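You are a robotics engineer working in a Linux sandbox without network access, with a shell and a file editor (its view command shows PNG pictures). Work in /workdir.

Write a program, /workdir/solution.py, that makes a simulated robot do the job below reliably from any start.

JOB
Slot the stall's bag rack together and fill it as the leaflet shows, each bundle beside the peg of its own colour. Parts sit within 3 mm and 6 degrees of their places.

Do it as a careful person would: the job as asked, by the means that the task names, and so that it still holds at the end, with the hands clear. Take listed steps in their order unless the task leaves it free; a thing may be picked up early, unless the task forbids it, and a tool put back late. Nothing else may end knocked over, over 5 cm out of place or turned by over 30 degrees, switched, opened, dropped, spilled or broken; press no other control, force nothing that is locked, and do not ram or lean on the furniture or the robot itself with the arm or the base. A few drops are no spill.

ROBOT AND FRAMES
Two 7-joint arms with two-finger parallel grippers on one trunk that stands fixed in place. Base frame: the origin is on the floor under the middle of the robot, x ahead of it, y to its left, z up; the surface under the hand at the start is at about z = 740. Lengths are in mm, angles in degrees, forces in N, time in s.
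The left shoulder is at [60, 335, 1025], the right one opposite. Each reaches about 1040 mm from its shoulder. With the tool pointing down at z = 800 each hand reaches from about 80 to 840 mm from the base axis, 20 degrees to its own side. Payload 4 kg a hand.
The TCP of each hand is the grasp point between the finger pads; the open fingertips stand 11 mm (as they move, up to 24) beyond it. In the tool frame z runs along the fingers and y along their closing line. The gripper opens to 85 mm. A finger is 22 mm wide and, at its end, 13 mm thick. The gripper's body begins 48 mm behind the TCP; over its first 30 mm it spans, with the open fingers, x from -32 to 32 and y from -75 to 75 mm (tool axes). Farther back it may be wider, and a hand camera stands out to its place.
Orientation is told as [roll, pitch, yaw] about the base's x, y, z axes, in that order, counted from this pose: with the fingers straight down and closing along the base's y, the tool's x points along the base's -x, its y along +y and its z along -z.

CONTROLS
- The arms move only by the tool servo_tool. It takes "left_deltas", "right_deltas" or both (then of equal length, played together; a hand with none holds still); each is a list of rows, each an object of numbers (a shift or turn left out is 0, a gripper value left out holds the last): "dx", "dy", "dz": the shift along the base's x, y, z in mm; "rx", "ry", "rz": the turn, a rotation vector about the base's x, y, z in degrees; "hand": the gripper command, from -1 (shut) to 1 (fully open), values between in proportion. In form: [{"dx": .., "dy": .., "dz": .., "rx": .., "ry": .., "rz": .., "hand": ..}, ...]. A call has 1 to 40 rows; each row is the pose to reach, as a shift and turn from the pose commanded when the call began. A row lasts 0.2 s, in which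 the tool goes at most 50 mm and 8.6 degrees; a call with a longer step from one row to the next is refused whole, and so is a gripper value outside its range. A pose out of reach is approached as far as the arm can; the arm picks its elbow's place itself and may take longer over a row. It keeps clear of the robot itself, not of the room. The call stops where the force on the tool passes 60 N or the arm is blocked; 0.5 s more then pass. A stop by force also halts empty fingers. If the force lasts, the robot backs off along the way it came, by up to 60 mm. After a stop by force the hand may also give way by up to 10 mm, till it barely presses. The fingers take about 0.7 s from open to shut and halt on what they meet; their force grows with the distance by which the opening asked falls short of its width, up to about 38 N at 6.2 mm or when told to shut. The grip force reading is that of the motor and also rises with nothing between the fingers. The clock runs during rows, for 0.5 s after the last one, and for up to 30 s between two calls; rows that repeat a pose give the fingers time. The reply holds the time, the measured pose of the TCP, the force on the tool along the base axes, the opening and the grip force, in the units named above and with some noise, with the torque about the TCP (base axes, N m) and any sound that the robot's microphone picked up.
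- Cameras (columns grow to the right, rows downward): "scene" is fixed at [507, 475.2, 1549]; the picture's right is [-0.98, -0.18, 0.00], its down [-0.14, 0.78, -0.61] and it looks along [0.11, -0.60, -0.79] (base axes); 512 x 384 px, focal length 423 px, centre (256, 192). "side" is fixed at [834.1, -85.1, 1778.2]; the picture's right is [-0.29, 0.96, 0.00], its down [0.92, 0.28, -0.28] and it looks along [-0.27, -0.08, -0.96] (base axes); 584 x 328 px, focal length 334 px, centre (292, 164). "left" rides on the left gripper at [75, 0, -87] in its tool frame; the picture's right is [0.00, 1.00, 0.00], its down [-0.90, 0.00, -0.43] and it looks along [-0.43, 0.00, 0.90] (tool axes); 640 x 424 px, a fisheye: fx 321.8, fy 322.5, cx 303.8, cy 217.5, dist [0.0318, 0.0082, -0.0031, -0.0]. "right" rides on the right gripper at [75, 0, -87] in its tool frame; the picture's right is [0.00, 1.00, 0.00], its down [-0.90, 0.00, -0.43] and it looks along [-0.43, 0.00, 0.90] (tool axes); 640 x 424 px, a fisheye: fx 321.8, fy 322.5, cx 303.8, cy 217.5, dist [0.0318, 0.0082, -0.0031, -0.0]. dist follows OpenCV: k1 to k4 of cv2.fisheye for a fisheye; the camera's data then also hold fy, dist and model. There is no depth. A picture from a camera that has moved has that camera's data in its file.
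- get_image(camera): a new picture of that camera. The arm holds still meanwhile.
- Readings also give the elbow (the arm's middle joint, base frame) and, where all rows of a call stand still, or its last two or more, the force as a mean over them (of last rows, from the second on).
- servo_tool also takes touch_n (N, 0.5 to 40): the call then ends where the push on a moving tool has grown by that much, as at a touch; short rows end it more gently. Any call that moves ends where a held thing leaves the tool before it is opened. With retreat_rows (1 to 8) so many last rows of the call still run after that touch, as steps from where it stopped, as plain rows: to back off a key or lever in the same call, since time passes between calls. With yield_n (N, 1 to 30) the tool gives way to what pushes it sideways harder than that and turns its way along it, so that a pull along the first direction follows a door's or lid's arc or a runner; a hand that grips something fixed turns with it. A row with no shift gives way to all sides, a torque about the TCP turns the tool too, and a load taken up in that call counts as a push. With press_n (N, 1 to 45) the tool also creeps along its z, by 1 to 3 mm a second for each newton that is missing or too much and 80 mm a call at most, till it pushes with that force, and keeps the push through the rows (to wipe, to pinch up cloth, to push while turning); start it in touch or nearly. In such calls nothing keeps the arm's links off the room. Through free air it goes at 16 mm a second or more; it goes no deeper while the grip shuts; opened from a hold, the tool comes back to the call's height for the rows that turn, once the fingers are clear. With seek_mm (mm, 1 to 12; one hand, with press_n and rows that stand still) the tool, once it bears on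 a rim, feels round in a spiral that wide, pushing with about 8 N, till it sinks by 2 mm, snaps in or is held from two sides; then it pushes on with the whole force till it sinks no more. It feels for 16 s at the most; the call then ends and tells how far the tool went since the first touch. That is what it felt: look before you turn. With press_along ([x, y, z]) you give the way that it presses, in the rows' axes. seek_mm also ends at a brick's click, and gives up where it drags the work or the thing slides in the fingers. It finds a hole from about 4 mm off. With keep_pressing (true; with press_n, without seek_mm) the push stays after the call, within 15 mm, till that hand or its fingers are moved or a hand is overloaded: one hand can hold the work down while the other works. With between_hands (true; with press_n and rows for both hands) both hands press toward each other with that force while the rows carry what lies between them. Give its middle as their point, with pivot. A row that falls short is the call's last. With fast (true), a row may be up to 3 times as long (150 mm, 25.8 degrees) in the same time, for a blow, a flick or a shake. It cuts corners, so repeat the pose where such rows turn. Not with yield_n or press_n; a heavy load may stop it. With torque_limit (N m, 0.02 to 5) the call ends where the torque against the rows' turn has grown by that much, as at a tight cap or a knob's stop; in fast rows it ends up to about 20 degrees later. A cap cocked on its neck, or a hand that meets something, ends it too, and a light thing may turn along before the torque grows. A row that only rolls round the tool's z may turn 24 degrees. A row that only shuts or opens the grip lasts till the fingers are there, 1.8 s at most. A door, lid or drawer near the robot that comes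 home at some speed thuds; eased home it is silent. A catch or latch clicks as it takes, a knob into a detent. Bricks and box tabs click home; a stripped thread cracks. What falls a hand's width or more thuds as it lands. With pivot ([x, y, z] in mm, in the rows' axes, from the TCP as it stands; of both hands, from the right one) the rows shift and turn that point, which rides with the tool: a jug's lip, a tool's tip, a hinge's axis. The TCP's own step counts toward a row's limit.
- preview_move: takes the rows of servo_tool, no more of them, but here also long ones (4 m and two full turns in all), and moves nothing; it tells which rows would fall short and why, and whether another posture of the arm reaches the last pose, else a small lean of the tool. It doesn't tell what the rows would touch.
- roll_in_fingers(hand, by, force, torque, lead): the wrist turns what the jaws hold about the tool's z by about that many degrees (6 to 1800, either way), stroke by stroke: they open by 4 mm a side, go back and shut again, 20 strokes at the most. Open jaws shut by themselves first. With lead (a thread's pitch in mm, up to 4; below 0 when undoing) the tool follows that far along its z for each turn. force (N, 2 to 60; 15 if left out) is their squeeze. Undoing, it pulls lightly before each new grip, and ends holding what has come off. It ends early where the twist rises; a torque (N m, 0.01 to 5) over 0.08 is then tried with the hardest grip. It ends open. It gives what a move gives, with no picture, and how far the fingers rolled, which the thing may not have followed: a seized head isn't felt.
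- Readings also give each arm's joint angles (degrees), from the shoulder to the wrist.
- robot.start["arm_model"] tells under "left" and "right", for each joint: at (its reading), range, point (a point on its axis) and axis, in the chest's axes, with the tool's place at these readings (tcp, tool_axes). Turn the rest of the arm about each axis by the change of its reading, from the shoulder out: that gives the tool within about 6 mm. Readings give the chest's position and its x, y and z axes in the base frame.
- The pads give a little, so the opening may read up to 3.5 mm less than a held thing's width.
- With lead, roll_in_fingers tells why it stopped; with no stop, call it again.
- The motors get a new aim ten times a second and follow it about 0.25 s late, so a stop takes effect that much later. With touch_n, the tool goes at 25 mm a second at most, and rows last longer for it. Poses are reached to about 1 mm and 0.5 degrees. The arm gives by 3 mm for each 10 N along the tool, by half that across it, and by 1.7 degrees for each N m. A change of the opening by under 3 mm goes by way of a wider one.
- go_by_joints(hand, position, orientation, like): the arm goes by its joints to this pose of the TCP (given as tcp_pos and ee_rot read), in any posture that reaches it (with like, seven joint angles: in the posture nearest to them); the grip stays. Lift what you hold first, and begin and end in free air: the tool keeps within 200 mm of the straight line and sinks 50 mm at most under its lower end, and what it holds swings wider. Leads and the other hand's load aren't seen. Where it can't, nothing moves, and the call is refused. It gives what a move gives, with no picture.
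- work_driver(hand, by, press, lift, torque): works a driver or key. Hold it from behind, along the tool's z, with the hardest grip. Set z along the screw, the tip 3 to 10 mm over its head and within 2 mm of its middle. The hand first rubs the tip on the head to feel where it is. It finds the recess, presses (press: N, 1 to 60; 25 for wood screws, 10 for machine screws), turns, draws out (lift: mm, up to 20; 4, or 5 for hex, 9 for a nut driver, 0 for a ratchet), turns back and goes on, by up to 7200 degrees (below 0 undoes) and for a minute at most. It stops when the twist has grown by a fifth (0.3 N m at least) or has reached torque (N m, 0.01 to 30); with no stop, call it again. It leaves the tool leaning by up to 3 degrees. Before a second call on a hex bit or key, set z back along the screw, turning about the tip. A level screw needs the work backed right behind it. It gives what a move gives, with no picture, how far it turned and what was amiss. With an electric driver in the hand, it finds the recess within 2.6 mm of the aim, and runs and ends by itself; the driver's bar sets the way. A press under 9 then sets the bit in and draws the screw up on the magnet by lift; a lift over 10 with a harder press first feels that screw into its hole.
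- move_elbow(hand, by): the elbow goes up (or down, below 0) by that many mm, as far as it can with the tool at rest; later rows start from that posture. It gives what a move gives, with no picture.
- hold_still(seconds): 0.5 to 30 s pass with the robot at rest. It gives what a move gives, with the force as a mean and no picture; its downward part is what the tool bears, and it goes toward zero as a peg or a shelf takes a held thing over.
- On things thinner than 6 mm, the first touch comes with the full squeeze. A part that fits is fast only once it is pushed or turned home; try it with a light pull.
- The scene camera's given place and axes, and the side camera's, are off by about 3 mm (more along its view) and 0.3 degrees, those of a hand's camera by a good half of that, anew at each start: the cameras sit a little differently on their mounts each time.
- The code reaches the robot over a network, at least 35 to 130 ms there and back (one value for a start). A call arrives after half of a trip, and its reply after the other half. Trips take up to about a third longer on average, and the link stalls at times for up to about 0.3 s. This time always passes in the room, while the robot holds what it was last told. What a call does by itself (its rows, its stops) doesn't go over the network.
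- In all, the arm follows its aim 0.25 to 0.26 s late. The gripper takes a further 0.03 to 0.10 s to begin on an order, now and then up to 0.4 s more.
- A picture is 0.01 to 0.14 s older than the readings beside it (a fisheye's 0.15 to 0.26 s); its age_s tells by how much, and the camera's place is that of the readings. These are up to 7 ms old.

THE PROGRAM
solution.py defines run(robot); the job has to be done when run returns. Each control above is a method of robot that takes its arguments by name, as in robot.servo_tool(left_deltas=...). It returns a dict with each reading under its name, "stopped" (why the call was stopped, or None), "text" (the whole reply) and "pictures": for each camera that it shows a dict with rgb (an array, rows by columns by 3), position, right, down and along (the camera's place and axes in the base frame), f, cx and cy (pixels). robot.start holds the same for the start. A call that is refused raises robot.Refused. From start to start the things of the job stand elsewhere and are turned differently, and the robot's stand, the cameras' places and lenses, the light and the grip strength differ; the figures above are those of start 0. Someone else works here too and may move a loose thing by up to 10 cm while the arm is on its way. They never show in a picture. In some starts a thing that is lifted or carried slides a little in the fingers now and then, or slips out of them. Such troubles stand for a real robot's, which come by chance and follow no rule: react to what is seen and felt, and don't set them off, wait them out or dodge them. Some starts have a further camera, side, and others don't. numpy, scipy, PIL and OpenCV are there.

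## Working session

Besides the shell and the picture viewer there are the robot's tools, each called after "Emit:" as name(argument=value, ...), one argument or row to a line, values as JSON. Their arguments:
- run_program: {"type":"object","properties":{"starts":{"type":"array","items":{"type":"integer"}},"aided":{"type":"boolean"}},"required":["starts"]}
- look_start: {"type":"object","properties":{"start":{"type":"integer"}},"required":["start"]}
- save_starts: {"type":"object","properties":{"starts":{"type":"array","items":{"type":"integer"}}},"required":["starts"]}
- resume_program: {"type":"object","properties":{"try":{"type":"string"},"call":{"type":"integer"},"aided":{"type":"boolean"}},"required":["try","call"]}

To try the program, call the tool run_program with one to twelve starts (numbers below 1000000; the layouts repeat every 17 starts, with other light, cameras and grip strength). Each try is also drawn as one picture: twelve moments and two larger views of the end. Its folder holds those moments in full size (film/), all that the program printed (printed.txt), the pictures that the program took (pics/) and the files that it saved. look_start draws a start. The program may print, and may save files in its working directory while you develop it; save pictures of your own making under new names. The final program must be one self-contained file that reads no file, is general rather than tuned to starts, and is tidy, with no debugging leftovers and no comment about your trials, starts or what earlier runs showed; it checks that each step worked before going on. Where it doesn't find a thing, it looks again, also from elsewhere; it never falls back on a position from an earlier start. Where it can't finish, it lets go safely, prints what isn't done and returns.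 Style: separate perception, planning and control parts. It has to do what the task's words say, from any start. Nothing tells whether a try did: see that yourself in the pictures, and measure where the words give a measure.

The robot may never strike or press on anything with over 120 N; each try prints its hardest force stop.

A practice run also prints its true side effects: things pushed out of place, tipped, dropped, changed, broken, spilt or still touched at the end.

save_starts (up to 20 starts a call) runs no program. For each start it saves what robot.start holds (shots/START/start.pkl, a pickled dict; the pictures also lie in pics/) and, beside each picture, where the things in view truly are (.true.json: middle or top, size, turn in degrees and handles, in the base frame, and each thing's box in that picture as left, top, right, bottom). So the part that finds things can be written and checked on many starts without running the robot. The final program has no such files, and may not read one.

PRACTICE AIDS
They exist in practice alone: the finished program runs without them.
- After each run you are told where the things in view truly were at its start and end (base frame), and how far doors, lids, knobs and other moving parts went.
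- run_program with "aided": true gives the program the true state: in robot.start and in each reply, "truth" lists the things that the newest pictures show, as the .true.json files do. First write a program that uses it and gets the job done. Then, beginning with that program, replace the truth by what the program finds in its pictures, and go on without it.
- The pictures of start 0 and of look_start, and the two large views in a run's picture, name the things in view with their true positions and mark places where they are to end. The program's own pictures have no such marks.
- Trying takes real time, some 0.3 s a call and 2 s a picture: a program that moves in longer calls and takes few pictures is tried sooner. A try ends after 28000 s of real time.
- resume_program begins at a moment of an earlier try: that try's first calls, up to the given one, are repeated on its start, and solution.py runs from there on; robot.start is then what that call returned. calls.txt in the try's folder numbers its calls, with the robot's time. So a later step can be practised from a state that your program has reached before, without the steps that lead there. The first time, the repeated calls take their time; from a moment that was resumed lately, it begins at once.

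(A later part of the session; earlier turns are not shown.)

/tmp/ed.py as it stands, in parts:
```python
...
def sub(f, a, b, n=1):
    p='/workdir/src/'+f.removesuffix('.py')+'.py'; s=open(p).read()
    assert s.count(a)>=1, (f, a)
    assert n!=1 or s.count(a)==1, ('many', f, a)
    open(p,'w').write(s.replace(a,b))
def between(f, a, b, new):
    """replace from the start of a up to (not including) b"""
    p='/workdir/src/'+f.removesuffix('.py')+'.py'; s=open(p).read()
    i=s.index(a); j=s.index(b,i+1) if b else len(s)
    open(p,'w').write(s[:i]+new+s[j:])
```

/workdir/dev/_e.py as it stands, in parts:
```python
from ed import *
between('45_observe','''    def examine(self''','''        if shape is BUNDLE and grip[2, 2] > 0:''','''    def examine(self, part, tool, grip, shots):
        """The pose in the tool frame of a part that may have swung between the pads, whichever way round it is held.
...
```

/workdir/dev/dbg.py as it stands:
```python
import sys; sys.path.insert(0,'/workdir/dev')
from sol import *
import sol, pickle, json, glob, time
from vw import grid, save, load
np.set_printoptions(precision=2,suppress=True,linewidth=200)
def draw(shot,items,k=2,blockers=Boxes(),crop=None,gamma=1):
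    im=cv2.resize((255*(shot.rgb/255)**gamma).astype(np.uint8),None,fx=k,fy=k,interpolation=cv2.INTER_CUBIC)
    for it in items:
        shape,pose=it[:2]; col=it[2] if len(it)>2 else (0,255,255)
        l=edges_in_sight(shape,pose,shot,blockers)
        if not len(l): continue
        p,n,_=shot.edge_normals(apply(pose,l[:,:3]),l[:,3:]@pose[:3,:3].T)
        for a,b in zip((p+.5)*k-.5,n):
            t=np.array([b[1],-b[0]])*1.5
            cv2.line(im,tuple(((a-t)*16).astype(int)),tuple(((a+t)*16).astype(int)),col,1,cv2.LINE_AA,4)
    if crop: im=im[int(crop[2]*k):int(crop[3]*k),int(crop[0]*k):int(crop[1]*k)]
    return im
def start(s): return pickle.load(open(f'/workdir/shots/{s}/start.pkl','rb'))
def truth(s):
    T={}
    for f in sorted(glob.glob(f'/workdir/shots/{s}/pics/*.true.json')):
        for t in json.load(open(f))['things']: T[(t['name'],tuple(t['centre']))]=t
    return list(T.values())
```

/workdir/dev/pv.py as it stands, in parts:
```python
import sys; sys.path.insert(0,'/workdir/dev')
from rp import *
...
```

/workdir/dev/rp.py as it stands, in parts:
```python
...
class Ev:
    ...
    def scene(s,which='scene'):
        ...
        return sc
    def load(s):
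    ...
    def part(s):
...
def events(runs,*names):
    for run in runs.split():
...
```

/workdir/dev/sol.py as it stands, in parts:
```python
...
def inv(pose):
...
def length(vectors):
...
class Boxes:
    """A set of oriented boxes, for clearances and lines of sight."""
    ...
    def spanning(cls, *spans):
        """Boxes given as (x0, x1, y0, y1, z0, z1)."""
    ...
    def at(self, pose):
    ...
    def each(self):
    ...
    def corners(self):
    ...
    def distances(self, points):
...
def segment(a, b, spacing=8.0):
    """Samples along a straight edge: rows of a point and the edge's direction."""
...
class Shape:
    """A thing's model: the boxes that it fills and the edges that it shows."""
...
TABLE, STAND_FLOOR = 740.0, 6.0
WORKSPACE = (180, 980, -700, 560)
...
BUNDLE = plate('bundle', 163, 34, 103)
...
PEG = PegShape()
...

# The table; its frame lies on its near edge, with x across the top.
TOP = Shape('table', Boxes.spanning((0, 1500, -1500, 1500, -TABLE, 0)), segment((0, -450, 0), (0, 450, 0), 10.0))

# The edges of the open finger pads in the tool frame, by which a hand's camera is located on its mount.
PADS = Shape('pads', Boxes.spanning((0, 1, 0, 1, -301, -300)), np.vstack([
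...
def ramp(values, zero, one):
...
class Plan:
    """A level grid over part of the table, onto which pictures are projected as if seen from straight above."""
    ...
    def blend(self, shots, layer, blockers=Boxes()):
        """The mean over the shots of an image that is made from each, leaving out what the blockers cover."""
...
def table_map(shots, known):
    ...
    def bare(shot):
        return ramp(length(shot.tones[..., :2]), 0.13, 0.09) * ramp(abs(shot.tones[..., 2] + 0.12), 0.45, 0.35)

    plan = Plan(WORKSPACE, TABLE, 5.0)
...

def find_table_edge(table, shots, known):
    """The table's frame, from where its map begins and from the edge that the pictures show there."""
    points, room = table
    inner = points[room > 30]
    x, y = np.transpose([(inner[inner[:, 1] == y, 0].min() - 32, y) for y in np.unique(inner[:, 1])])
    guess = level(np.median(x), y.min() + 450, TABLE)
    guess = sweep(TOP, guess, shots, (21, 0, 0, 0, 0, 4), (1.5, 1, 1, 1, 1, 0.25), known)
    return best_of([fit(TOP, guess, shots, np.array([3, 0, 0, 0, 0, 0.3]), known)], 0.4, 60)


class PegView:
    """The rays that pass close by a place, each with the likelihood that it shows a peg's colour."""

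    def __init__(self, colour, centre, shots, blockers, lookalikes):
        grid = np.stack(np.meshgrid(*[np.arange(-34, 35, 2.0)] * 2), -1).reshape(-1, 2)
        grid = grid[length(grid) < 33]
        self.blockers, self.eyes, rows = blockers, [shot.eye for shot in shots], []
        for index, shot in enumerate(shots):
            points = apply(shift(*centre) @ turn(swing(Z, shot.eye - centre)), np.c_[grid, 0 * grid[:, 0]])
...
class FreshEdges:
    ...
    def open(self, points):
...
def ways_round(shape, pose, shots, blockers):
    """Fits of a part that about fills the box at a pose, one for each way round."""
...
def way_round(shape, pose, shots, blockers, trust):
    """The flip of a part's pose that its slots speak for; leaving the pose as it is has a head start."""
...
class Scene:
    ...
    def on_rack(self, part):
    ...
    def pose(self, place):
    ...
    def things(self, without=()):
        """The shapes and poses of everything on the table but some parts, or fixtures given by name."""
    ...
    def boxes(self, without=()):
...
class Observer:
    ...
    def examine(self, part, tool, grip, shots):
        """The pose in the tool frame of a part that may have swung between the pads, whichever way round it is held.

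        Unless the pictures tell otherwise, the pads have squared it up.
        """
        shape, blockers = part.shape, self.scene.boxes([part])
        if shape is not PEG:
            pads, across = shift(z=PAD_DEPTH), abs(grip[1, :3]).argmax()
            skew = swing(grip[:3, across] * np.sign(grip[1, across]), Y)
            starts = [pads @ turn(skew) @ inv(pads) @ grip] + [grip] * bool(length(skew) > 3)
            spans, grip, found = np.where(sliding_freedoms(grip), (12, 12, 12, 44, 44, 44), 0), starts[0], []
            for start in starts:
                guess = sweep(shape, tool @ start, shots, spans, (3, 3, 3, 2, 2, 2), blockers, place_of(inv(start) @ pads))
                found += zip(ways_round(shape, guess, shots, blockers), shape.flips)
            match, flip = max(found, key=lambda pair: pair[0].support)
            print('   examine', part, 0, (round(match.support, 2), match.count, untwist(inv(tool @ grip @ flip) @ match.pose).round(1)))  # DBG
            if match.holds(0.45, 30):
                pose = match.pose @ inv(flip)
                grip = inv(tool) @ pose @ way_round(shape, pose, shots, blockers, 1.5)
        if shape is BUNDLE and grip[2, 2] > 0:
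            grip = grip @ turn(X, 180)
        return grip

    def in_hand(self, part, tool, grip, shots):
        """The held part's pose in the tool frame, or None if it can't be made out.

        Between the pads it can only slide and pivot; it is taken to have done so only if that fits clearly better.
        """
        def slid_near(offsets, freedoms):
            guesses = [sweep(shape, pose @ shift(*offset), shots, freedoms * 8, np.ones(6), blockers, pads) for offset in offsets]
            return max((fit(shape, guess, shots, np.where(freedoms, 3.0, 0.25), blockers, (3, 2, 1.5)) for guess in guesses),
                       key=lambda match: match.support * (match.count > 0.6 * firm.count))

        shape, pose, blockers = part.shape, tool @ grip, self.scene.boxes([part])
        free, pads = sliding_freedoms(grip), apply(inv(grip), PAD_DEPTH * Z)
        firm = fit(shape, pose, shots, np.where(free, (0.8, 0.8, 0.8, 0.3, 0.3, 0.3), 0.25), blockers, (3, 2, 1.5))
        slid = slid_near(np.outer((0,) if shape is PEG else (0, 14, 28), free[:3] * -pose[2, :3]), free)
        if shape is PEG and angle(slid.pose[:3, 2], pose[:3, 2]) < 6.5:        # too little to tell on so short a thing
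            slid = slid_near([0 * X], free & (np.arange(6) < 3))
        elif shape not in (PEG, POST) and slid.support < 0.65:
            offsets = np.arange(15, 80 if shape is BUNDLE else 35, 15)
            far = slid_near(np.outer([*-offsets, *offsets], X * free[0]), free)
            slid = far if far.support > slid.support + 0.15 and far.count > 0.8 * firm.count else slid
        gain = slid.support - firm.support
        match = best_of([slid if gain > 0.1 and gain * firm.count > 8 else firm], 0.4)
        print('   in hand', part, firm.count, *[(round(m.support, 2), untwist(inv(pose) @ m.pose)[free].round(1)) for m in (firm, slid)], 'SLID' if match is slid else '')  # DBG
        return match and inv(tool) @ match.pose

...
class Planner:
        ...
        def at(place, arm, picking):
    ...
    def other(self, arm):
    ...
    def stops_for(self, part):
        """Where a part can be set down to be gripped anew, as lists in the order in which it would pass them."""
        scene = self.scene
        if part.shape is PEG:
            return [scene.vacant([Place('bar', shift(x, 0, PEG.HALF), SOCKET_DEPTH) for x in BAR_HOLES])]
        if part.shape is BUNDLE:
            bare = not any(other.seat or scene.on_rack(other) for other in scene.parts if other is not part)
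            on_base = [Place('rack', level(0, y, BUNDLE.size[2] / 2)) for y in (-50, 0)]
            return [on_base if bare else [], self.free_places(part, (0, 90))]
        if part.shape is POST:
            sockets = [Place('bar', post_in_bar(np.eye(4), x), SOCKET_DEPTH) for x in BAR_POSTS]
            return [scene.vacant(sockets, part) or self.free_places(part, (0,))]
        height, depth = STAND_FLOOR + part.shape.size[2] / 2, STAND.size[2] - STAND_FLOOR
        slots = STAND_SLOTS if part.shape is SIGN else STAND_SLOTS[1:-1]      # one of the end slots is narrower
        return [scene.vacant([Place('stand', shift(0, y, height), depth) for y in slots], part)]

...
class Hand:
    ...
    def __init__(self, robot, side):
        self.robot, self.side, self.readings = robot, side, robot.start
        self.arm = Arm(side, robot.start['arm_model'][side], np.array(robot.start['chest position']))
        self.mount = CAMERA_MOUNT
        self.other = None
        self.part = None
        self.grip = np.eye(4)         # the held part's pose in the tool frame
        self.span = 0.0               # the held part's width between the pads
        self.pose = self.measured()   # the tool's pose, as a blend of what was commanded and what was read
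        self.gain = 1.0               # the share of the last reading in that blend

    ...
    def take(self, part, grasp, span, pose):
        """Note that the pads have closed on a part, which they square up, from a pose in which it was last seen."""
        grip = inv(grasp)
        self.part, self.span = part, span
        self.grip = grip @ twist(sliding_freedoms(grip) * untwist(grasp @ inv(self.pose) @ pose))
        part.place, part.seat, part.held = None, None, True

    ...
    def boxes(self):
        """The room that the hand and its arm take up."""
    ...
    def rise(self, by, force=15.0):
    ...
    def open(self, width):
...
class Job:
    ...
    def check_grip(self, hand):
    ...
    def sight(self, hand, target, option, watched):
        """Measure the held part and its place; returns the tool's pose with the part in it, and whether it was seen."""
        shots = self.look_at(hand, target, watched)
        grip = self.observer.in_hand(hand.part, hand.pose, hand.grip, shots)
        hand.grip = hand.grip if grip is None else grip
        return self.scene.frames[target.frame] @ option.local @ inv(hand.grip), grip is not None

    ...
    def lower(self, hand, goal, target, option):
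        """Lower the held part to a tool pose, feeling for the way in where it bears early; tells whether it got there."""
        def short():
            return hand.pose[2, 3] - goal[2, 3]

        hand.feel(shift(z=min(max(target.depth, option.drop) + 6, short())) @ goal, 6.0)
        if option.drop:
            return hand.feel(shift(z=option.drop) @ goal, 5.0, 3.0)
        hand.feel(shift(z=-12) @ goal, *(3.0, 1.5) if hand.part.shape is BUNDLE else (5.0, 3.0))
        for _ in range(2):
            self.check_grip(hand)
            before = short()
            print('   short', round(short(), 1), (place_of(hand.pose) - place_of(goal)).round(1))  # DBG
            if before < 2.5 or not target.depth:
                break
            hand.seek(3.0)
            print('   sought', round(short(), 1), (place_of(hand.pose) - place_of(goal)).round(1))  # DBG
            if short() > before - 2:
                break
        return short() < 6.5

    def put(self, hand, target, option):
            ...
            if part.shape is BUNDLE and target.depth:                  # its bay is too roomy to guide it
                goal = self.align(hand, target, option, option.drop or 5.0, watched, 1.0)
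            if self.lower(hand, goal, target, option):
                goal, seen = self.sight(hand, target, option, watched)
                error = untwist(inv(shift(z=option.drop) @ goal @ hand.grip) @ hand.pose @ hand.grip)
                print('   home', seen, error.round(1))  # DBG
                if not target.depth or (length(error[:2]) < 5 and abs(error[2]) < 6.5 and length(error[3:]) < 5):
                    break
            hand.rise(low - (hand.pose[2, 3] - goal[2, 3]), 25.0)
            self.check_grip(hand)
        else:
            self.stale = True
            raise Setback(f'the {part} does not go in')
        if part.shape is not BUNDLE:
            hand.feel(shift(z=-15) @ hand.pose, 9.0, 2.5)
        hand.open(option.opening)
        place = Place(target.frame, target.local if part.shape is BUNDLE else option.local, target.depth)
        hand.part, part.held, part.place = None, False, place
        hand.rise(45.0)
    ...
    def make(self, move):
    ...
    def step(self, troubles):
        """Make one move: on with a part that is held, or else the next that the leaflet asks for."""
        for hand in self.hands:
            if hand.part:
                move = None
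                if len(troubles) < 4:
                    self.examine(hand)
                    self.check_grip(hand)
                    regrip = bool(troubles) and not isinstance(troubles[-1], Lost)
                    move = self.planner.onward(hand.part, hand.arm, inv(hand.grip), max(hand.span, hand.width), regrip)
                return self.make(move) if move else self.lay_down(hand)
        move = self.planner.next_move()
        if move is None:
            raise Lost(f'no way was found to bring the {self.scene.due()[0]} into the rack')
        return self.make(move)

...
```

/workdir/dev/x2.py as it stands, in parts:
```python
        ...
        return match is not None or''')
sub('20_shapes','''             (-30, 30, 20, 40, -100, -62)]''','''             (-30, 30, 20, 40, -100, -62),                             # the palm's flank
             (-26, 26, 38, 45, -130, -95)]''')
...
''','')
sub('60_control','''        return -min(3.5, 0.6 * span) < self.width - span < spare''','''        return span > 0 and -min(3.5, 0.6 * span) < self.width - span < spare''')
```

View /workdir/v/a.png

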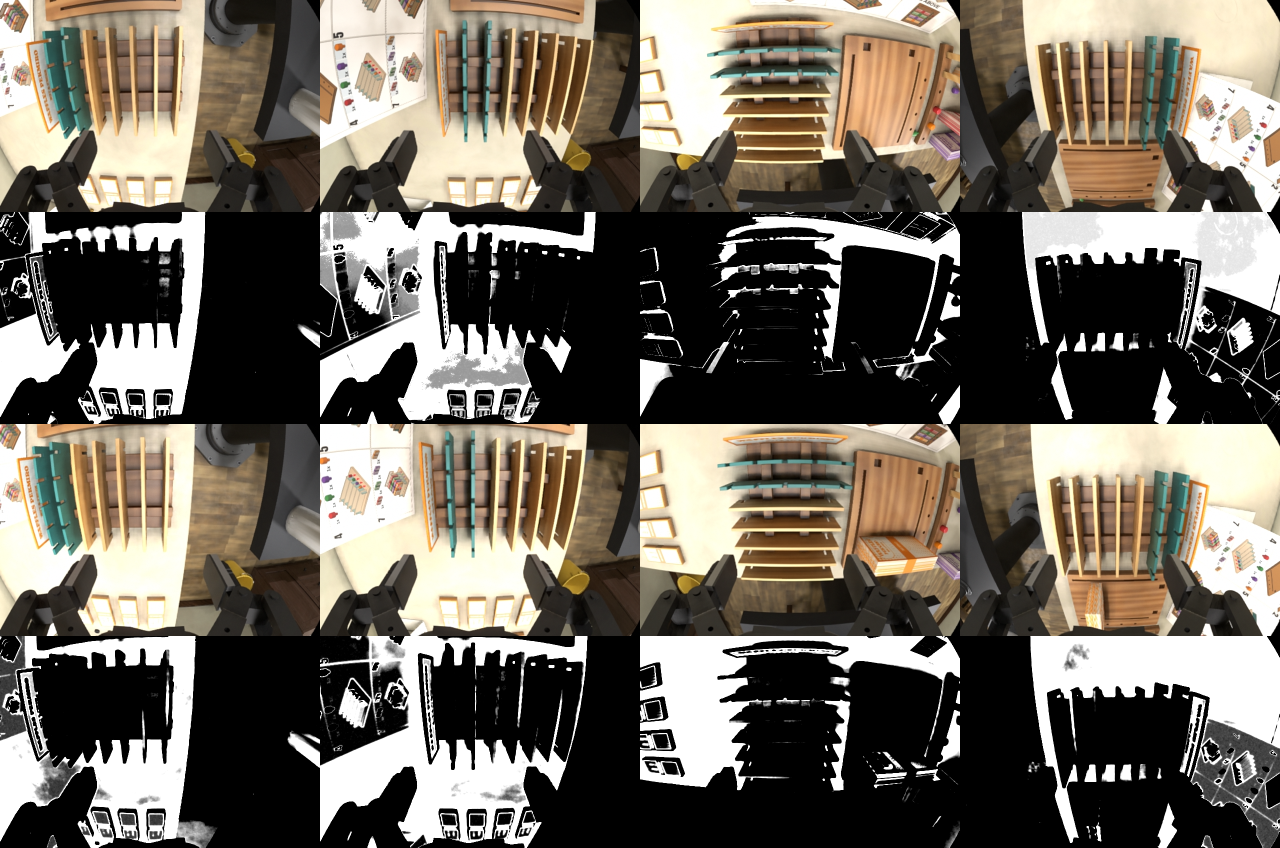

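```bash
cd /workdir/dev; export OMP_NUM_THREADS=1; cp -r ../src src_bak10; cat > /tmp/e1.py <<'E'
import sys; sys.path.insert(0,'/workdir/dev')
from ed import *
# table map: overexposed table counts as bare
sub('35_find',"""        return ramp(length(shot.tones[..., :2]), 0.13, 0.09) * ramp(abs(shot.tones[..., 2] + 0.12), 0.45, 0.35)
""","""        plain = ramp(length(shot.tones[..., :2]), 0.13, 0.09) * ramp(abs(shot.tones[..., 2] + 0.12), 0.45, 0.35)
        return np.maximum(plain, ramp(shot.rgb.max(2), 238, 246) * ramp(shot.rgb.min(2), 190, 205))     # or overexposed
""")
between('35_find','def find_table_edge','class PegView','')
sub('20_shapes',"""# The table; its frame lies on its near edge, with x across the top.
TOP = Shape('table', Boxes.spanning((0, 1500, -1500, 1500, -TABLE, 0)), segment((0, -450, 0), (0, 450, 0), 10.0))

""","")
sub('55_plan',"bare = not any(other.seat or scene.on_rack(other) for other in scene.parts if other is not part)","bare = not any(other.seat or scene.on_rack(other) for other in scene.parts)")
# no flips for a part that never fell
sub('45_observe',"""                found += zip(ways_round(shape, guess, shots, blockers), shape.flips)
""","""                found += list(zip(ways_round(shape, guess, shots, blockers), shape.flips))[:None if fallen else 1]
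""")
sub('45_observe',"""        Unless the pictures tell otherwise, the pads have squared it up.
        \"\"\"
        shape, blockers = part.shape, self.scene.boxes([part])
""","""        Unless the pictures tell otherwise, the pads have squared it up; only one that has fallen can be the wrong way round.
        \"\"\"
        shape, blockers, fallen = part.shape, self.scene.boxes([part]), part.last is not None
""")
sub('45_observe',"""                grip = inv(tool) @ pose @ way_round(shape, pose, shots, blockers, 1.5)
""","""                grip = inv(tool) @ pose @ way_round(shape, pose, shots, blockers, 1.5 if fallen else np.inf)
""")
# a lower bar for a slide once the part has failed to go in
sub('45_observe',"def in_hand(self, part, tool, grip, shots):","def in_hand(self, part, tool, grip, shots, lead=0.1):")
sub('45_observe',"it is taken to have done so only if that fits clearly better.","it is taken to have done so only if that fit has a lead.")
sub('45_observe',"slid if gain > 0.1 and gain * firm.count > 8 else firm","slid if gain > lead and gain * firm.count > 80 * lead else firm")
sub('60_control',"""        self.span = 0.0               # the held part's width between the pads
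""","""        self.span = 0.0               # the held part's width between the pads
        self.balked = False           # whether the held part has failed to go in, as one does that has slid
""")
sub('60_control',"        self.part, self.span = part, span\n","        self.part, self.span, self.balked = part, span, False\n")
sub('70_job',"""        grip = self.observer.in_hand(hand.part, hand.pose, hand.grip, shots)
        hand.grip = hand.grip if grip is None else grip
        return""","""        lead = 0.03 if hand.balked and hand.part.shape is not PEG else 0.1
        grip = self.observer.in_hand(hand.part, hand.pose, hand.grip, shots, lead)
        hand.grip = hand.grip if grip is None else grip
        return""")
sub('70_job',"""            hand.rise(low - (hand.pose[2, 3] - goal[2, 3]), 25.0)
            self.check_grip(hand)
""","""            hand.balked = True
            hand.rise(low - (hand.pose[2, 3] - goal[2, 3]), 25.0)
            self.check_grip(hand)
""")
sub('70_job',"if before < 2.5 or not target.depth:","if before < 2.5 or not target.depth or hand.part.shape is BUNDLE:")
E
python3 /tmp/e1.py; cat ed.py; grep -n "TOP\b" ../src/*.py; cat acc.py; python3 acc.py "023_start127 023_start128 023_start130 023_start149 023_start123 023_start131 024_start136 024_start143 024_start146 024_start151 024_start152"
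```

```text
import sys
def sub(f, a, b, n=1):
    p='/workdir/src/'+f.removesuffix('.py')+'.py'; s=open(p).read()
    assert s.count(a)>=1, (f, a)
    assert n!=1 or s.count(a)==1, ('many', f, a)
    open(p,'w').write(s.replace(a,b))
def between(f, a, b, new):
    """replace from the start of a up to (not including) b"""
    p='/workdir/src/'+f.removesuffix('.py')+'.py'; s=open(p).read()
    i=s.index(a); j=s.index(b,i+1) if b else len(s)
    open(p,'w').write(s[:i]+new+s[j:])
from rp import *
import re
print(BUNDLE.size,WALL.size,SIDE.size,GROOVE_X,BAY_Y,WALL_Y)
for run in sys.argv[1].split():
    log=rawlog(run); T={}
    for e in log[-40:]:
        t=e[2].get('truth')
        if t and len(t)>=len(T): T=t
    g=lambda n:[t for t in T if n in t['name']]
    b=g('rack base')[0]; sides=g('slotted side'); W=g('cross wall'); 
    sg=g('stall sign')[0]['centre']
    o=np.mean([s['centre'] for s in sides],0); yv=np.array(sg)-o; yv[2]=0; yaw=b['yaw']; ax=np.array([np.cos(np.radians(yaw)),np.sin(np.radians(yaw)),0]); ay=np.cross(Z,ax)
    if ay@yv<0: ay=-ay; ax=-ax
    loc=lambda t:np.array([(t['centre']-o)@ax,(t['centre']-o)@ay])
    near=lambda v,L:min((v-l for l in L),key=abs)
    print(run,'walls',' '.join('%.1f'%loc(t)[0] for t in W),'| sign %.1f'%loc(g('stall sign')[0])[0],'| bundles',' '.join('%.1f/%.1f'%(loc(t)[0],near(loc(t)[1],BAY_Y)) for t in g('bundle')))
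[163.  34. 103.] [208.   6.  64.] [228.   6.  68.] 88.5 (72.0, 24.0, -24.0, -72.0) (96.0, 48.0, 0.0, -48.0, -96.0)
023_start127 walls 0.5 1.5 0.5 -0.5 -0.5 | sign 1.5 | bundles -0.5/-0.5 -1.5/-0.5 0.5/0.5
023_start128 walls 0.0 -0.5 -0.5 0.0 -0.4 | sign 0.6 | bundles -1.7/-0.7 -1.2/-0.6 -1.7/-0.6
023_start130 walls 0.5 0.5 0.5 0.5 0.5 | sign 1.5 | bundles 0.5/-0.5 -0.5/-0.5 -0.5/0.5
023_start149 walls -0.5 -0.5 0.5 0.5 1.5 | sign -0.5 | bundles 0.5/1.5 0.5/0.5 1.5/-0.5
023_start123 walls 0.5 0.5 -0.5 -0.5 -0.5 | sign 1.5 | bundles -1.5/0.5 -0.5/1.5 -0.5/0.5
023_start131 walls -1.9 -1.2 0.2 -0.5 -0.1 | sign 1.1 | bundles -2.0/1.5 0.6/-0.5 -1.6/0.6
024_start136 walls 0.5 0.5 -0.5 -0.5 0.5 | sign -0.5 | bundles 1.5/2.0 -0.5/1.0 1.5/1.0
024_start143 walls 0.4 -0.8 -0.2 -0.0 -0.4 | sign 0.6 | bundles -0.7/0.2 -0.9/-0.7 0.9/0.7
024_start146 walls 0.8 0.7 0.0 0.2 -0.7 | sign -0.3 | bundles 0.3/-0.0 0.4/1.0 -1.4/-0.0
024_start151 walls -0.5 0.5 -0.5 -0.5 -0.5 | sign -0.5 | bundles 0.5/0.0 -0.5/0.0 1.5/-1.0
024_start152 walls 0.5 -0.5 0.5 0.5 0.5 | sign 1.5 | bundles 1.5/0.5 -0.5/-2.5 -0.5/-0.5
```

```bash
cd /workdir/dev; export OMP_NUM_THREADS=1; rm -rf /tmp/slots; python3 build.py wrap.py; cat build.py; cat > /tmp/a4.py <<'E'
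import sys; sys.path.insert(0,'/workdir/dev')
from rp import *
def old(shots,known):
    def bare(shot):
        return ramp(length(shot.tones[..., :2]), 0.13, 0.09) * ramp(abs(shot.tones[..., 2] + 0.12), 0.45, 0.35)
    plan = Plan(WORKSPACE, TABLE, 5.0)
    points = plan.points.reshape(-1, 3)
    taken = (known.distances(points + Z).min(1) < 12).reshape(plan.points.shape[:2])
    free = cv2.medianBlur(np.uint8((plan.blend(shots, bare, known) > 0.55) | taken), 5)
    return points, ndimage.distance_transform_edt(np.pad(free, 1))[1:-1, 1:-1].ravel() * plan.cell
cols=[]
for run in '024_start140 024_start136 024_start143 024_start150 024_start152 023_start123 023_start128 023_start134'.split():
    e=next(events(run,'find_missing')); sc,ob,args=e.load(); sc=e.scene('after'); shots=args[0]; col=[]
    for f in (old,table_map):
        tab=f(shots,sc.boxes()); n=int(np.ptp(tab[0][:,0])/5)+1
        im=np.uint8(np.clip(tab[1].reshape(-1,n)*6,0,255)); im=cv2.cvtColor(im,cv2.COLOR_GRAY2BGR)
        for shape,pose in sc.things():
            for b in shape.boxes.at(pose).each():
                c=b.corners()[:,:2]; p=cv2.convexHull(np.int32((c-tab[0][0][:2])/5)); cv2.polylines(im,[p],True,(0,0,255))
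        col.append(im)
    cols.append(np.vstack(col))
cv2.imwrite('/workdir/v/a.png',np.hstack(cols))
E
python3 /tmp/a4.py
```

```text
import glob,sys
src=''.join(open(f).read() for f in sorted(glob.glob('/workdir/src/*.py')))
extra=''.join(open(f).read() for f in sys.argv[1:])
open('/workdir/solution.py','w').write(src.rstrip('\n')+'\n'+extra)
open('/workdir/dev/sol.py','w').write(src)
```

View /workdir/v/a.png

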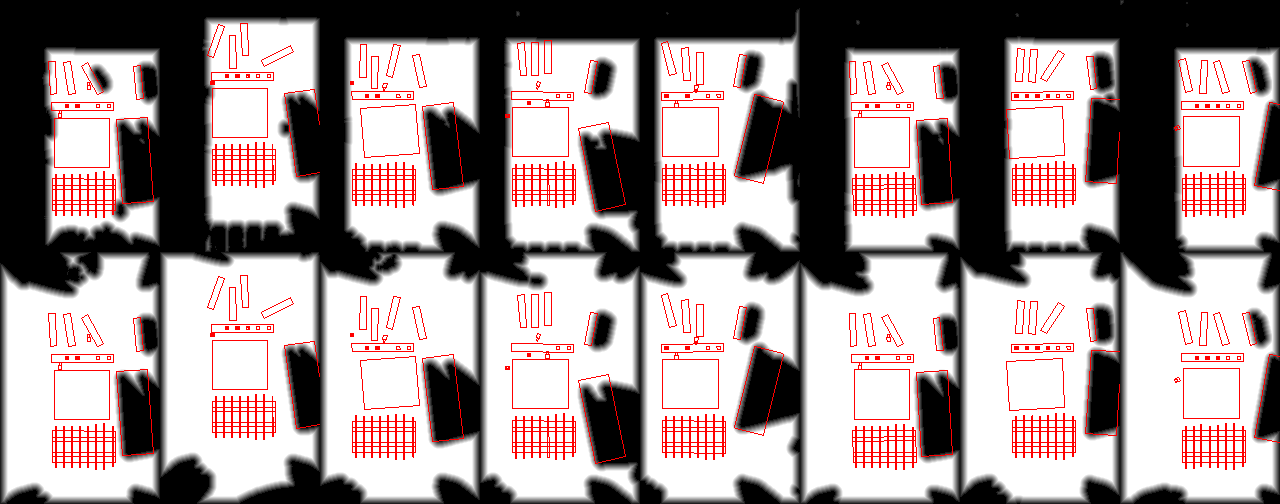

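```bash
cd /workdir/dev; export OMP_NUM_THREADS=1; cat > /tmp/e1.py <<'E'
import sys; sys.path.insert(0,'/workdir/dev')
from ed import *
sub('35_find',"""        return np.maximum(plain, ramp(shot.rgb.max(2), 238, 246) * ramp(shot.rgb.min(2), 190, 205))     # or overexposed
""","""        rgb = np.float32(shot.rgb)
        overexposed = ramp(rgb.max(2), 238, 246) * ramp(rgb.min(2), 190, 205)
        return np.maximum(plain, overexposed)
""")
E
python3 /tmp/e1.py; python3 build.py wrap.py; python3 /tmp/a4.py
```

```text
(no output)
```

View /workdir/v/a.png

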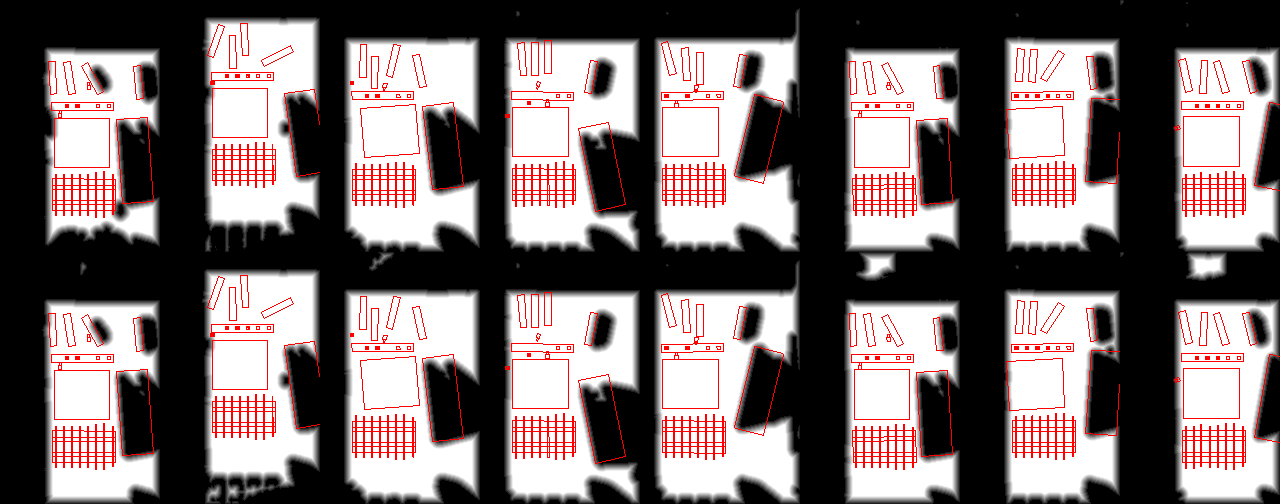

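```bash
cd /workdir/dev; export OMP_NUM_THREADS=1; cat > /tmp/e1.py <<'E'
import sys; sys.path.insert(0,'/workdir/dev')
from ed import *
sub('35_find',"""    return points, ndimage.distance_transform_edt(np.pad(free, 1))""","""    patches = ndimage.label(free)[0]
    free = np.isin(patches, patches[taken & (free > 0)])               # the table is the patch that the things stand on
    return points, ndimage.distance_transform_edt(np.pad(free, 1))""")
E
python3 /tmp/e1.py; cat > build.py <<'E'
import glob,sys
src=''.join(open(f).read() for f in sorted(glob.glob('/workdir/src/*.py')))
extra=''.join(open(f).read() for f in sys.argv[1:])
out=src
if not extra:
    out=''.join(l for l in src.splitlines(True) if not l.rstrip().endswith('# DBG'))
    out=out.replace('return self.make(move)\n\n\n    def','return self.make(move)\n\n    def')
open('/workdir/solution.py','w').write(out.rstrip('\n')+'\n'+extra)
open('/workdir/dev/sol.py','w').write(src)
E
python3 build.py; python3 /tmp/a4.py; cd ..; python3 -m pyflakes solution.py 2>&1 | head; awk 'length>120' solution.py | wc -l;  awk 'length>125{print FILENAME": "FNR": "length}' solution.py; wc solution.py; cat src/00_head.py src/10_geom.py src/50_reach.py
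```

```text
python3.13: No module named pyflakes
46
solution.py: 974: 130
solution.py: 1052: 127
solution.py: 1397: 132
solution.py: 1454: 130
solution.py: 1755: 128
solution.py: 1773: 127
solution.py: 1775: 126
solution.py: 1883: 128
solution.py: 1984: 126
solution.py: 1999: 127
solution.py: 2044: 128
solution.py: 2153: 126
  2867  19437 156036 solution.py
"""Assemble the stall's bag rack as its leaflet shows, and fill it.

The leaflet's steps: two slotted sides into the base's grooves, five cross walls onto them, four pegs into
the base, two posts, the sign into the posts, and each bundle beside the peg of its colour.

Lengths are in mm and angles in degrees; a pose is a 4 x 4 matrix in the robot's base frame.
"""
import contextlib
import copy
import itertools
from dataclasses import dataclass
from functools import cache, cached_property, lru_cache

import cv2
import numpy as np
from scipy import ndimage
from scipy.spatial.transform import Rotation


# ======================================================================================================
# Geometry
# ======================================================================================================

X, Y, Z = np.eye(3)


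def shift(x=0.0, y=0.0, z=0.0):
    pose = np.eye(4)
    pose[:3, 3] = x, y, z
    return pose


def turn(axis, degrees=1.0):
    pose = np.eye(4)
    pose[:3, :3] = Rotation.from_rotvec(np.multiply(axis, degrees), degrees=True).as_matrix()
    return pose


def twist(six):
    return shift(*six[:3]) @ turn(six[3:])


def untwist(pose):
    return np.r_[pose[:3, 3], Rotation.from_matrix(pose[:3, :3]).as_rotvec(degrees=True)]


def level(x, y, z, yaw=0.0):
    return shift(x, y, z) @ turn(Z, yaw)


def inv(pose):
    return np.linalg.inv(pose)


def apply(pose, points):
    return np.asarray(points, float) @ np.swapaxes(pose[..., :3, :3], -1, -2) + (
        pose[:3, 3] if pose.ndim == 2 else pose[..., None, :3, 3])


def place_of(pose):
    return pose[..., :3, 3]


def yaw_of(pose):
    return float(np.degrees(np.arctan2(pose[1, 0], pose[0, 0])))


def length(vectors):
    return np.linalg.norm(vectors, axis=-1)


def unit(vectors):
    return vectors / np.maximum(length(vectors), 1e-9)[..., None]


def angle(a, b):
    return np.degrees(np.arccos(np.clip(np.sum(unit(a) * unit(b), -1), -1, 1)))


def wrap(degrees):
    return (degrees + 180.0) % 360.0 - 180.0


def distance(a, b):
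    return float(length(place_of(a) - place_of(b)))


def swing(a, b):
    """The shortest turn that takes direction a to direction b, as a rotation vector."""
    return unit(np.cross(a, b)) * angle(a, b)


class Boxes:
    """A set of oriented boxes, for clearances and lines of sight."""

    def __init__(self, poses=(), halves=()):
        self.poses = np.reshape(poses, (-1, 4, 4)).astype(float)
        self.halves = np.reshape(halves, (-1, 3)).astype(float)

    @classmethod
    def spanning(cls, *spans):
        """Boxes given as (x0, x1, y0, y1, z0, z1)."""
        spans = np.reshape(spans, (-1, 3, 2))
        return cls([shift(*s.mean(1)) for s in spans], abs(spans[..., 1] - spans[..., 0]) / 2)

    @classmethod
    def bar(cls, a, b, half):
        return cls([shift(*(a + b) / 2) @ turn(swing(Z, b - a))], [(half, half, length(b - a) / 2 + half)])

    def __add__(self, other):
        return Boxes(np.concatenate([self.poses, other.poses]), np.concatenate([self.halves, other.halves]))

    def at(self, pose):
        return Boxes(pose @ self.poses, self.halves)

    def near(self, point, reach):
        keep = self.distances(point[None])[0] < reach
        return Boxes(self.poses[keep], self.halves[keep])

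    def grown(self, by):
        return Boxes(self.poses, np.maximum(self.halves + by, 0.05))

    def heights(self):
        """The lowest and the highest z of each box."""
        extent = np.sum(abs(self.poses[:, 2, :3]) * self.halves, 1)
        return self.poses[:, 2, 3] - extent, self.poses[:, 2, 3] + extent

    def each(self):
        return [Boxes(pose, half) for pose, half in zip(self.poses, self.halves)]

    def corners(self):
        signs = np.array(list(itertools.product((-1, 1), repeat=3)))
        return apply(self.poses, signs * self.halves[:, None]).reshape(-1, 3)

    def local(self, points):
        """Points in every box's own axes: points by boxes by 3."""
        axes = self.poses[:, :3, :3]
        turned = points @ axes.transpose(1, 0, 2).reshape(3, -1)
        return turned.reshape(len(points), len(axes), 3) - np.einsum('bi,bij->bj', place_of(self.poses), axes)

    def distances(self, points):
        return length(np.maximum(abs(self.local(points)) - self.halves, 0))

    def entries(self, eye, points):
        """Where the rays from an eye through points first enter a box, as shares of the way to the points."""
        start = self.local(eye[None])
        ray = self.local(points) - start
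        ray = np.where(abs(ray) < 1e-9, 1e-9, ray)
        a, b = (-self.halves - start) / ray, (self.halves - start) / ray
        enter, leave = np.minimum(a, b).max(2), np.maximum(a, b).min(2)
        return np.where((enter < leave) & (enter > 0), enter, np.inf).min(1, initial=np.inf)

    def hide(self, eye, points):
        """Which of the points cannot be seen from the eye."""
        return self.entries(eye, points) < 1

    def gaps(self, poses, others, limit=25.0):
        """Clearance from the other boxes, up to limit, with this set carried to each of the poses."""
        mine = (poses[:, None] @ self.poses).reshape(-1, 4, 4)
        halves = np.tile(self.halves, (len(poses), 1))
        extent = (abs(mine[:, :3, :3]) @ halves[..., None])[:, None, :, 0] + limit
        extent = extent + (abs(others.poses[:, :3, :3]) @ others.halves[..., None])[..., 0]
        i, j = np.nonzero((abs(place_of(mine)[:, None] - place_of(others.poses)) < extent).all(2))
        axes_a, axes_b = mine[i, :3, :3].transpose(0, 2, 1), others.poses[j, :3, :3].transpose(0, 2, 1)
        crossed = unit(np.cross(axes_a[:, :, None], axes_b[:, None]).reshape(-1, 9, 3) + 1e-7 * axes_a[:, :1])
        axes = np.concatenate([axes_a, axes_b, crossed], 1)
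        apart = abs(axes @ (place_of(others.poses[j]) - place_of(mine[i]))[..., None])
        apart -= abs(axes @ mine[i, :3, :3]) @ halves[i, :, None]
        apart -= abs(axes @ others.poses[j, :3, :3]) @ others.halves[j, :, None]
        result = np.full(len(poses), limit)
        np.minimum.at(result, i // len(self.halves), apart[..., 0].max(1, initial=-1e9))
        return result


# ======================================================================================================
# Planning: reach and paths
# ======================================================================================================

class Arm:
    """What one arm can reach, judged with its elbow up."""

    def __init__(self, side, model, chest):
        joints = np.array(model['point'], float) + chest
        self.side, self.sign = side, 1.0 if side == 'left' else -1.0
        self.shoulder = np.r_[joints[0, :2], joints[1, 2]]
        self.upper, self.fore = length(joints[3] - joints[1]), length(joints[5] - joints[3])
        self.hand = length(np.array(model['tcp']) + chest - joints[5])

    def posture(self, tools):
        """For tool poses: the wrist's place, its bend, the hand's spin from the middle of its range, the forearm."""
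        fingers = tools[..., :3, 2]
        wrist = place_of(tools) - self.hand * fingers
        span = np.minimum(length(wrist - self.shoulder), self.upper + self.fore - 1e-3)[..., None]
        out = unit(wrist - self.shoulder)
        up = unit(Z - out * out[..., 2:])
        along = (self.upper ** 2 - self.fore ** 2 + span ** 2) / (2 * span)
        forearm = (span - along) * out - np.sqrt(np.maximum(self.upper ** 2 - along ** 2, 0)) * up
        hinge = -unit(np.cross(forearm, fingers))
        closing = tools[..., :3, 1]
        spin = np.degrees(np.arctan2(np.sum(np.cross(closing, hinge) * fingers, -1), np.sum(closing * hinge, -1)))
        return wrist, angle(forearm, fingers), spin, forearm

    def margin(self, tools, strict=True):
        """How far tool poses lie inside the arm's range, in mm of reach or their like; negative if outside."""
        wrist, bend, spin, forearm = self.posture(tools)
        span = length(wrist - self.shoulder)
        limits = [self.upper + self.fore - 3 - span, span - 270, 3 * (112 - bend), wrist[..., 0] - 160]
        if strict:
            roll = angle(np.cross(Z, wrist - self.shoulder), np.cross(forearm, tools[..., :3, 2]))
            limits += [3 * (bend - 15), 2 * (145 - abs(spin)), 2 * (90 - roll), wrist[..., 0] - 190,
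                       self.sign * wrist[..., 1] + 130]
        return np.min(limits, 0)

    def gaps(self, tools, body, others):
        """Clearance of the hand (a body in the tool frame) and of the forearm from other boxes, up to 80 mm."""
        wrist, _, _, forearm = self.posture(tools)
        along = [others.distances(wrist - share * forearm).min(1) - 50 for share in np.linspace(0, 1, 6)]
        return np.min([body.gaps(tools, others, 80.0), *along], 0)

    def parked(self):
        """A pose out to the arm's own side, from which the other arm is free to work."""
        return level(430, self.shoulder[1] + self.sign * 130, TABLE + 290, 180 + self.sign * 20) @ DOWN

    def pulled_in(self, tools):
        """Tool poses drawn level toward the shoulder as far as is needed to reach them."""
        out = self.posture(tools)[0] - self.shoulder
        limit = np.sqrt(np.maximum((self.upper + self.fore - 3.5) ** 2 - out[..., 2] ** 2, 0))
        tools = tools.copy()
        tools[..., :2, 3] -= unit(out[..., :2]) * np.maximum(length(out[..., :2]) - limit, 0)[..., None]
        return tools

    def yaw_and_lean(self, tool, spin=None):
        """A tool pose as a yaw, counted on through the last joint's range, and a lean from the vertical."""
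        lean = swing(-Z, tool[:3, 2])
        yaw = yaw_of(turn(-lean) @ tool @ DOWN)
        wrist, _, usual, _ = self.posture(tool)
        out = wrist - self.shoulder
        near = 180 + np.degrees(np.arctan2(out[1], out[0])) + (usual if spin is None else spin)
        return near + wrap(yaw - near), lean

    def between(self, start, goal, shares, spin=None):
        """Tool poses on the way from start to goal, turning the way round that the last joint allows."""
        (yaw0, lean0), (yaw1, lean1) = self.yaw_and_lean(start, spin), self.yaw_and_lean(goal)
        if angle(start[:3, 1], goal[:3, 1]) < 12 and spin is None:
            yaw1 = yaw0 + wrap(yaw1 - yaw0)
        shares = np.asarray(shares, float)[:, None]
        turns = (Rotation.from_rotvec(lean0 + shares * (lean1 - lean0), degrees=True)
                 * Rotation.from_rotvec((yaw0 + shares * (yaw1 - yaw0)) * Z, degrees=True))
        poses = np.tile(np.eye(4), (len(shares), 1, 1))
        poses[:, :3, :3] = turns.as_matrix() @ DOWN[:3, :3]
        poses[:, :3, 3] = place_of(start) + shares * (place_of(goal) - place_of(start))
        return poses


def line(start, goal, count=12):
    """Poses on the straight way from start to goal."""
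    return np.array([start @ twist(share * untwist(inv(start) @ goal)) for share in np.linspace(0, 1, count)])


def turned_between(poses):
    steps = poses[1:, :3, :3] @ poses[:-1, :3, :3].transpose(0, 2, 1)
    return np.degrees(Rotation.from_matrix(steps).magnitude())


def resample(poses, mm, degrees):
    """Rows along a finely sampled path, none longer than mm or degrees, eased in and out."""
    effort = np.maximum(length(np.diff(place_of(poses), axis=0)) / mm, turned_between(poses) / degrees)
    effort = np.r_[0, np.cumsum(effort + 1e-9)]
    total = effort[-1]
    if total <= 2.5:
        marks = np.linspace(0, total, int(np.ceil(total)) + 1)[1:]
    else:
        marks = np.r_[np.linspace(0.5, total - 0.5, int(np.ceil(total - 1)) + 1), total]
    rows = []
    for mark in marks:
        i = int(np.clip(np.searchsorted(effort, mark), 1, len(effort) - 1))
        share = (mark - effort[i - 1]) / (effort[i] - effort[i - 1])
        rows.append(poses[i - 1] @ twist(share * untwist(inv(poses[i - 1]) @ poses[i])))
    return np.array(rows)
```

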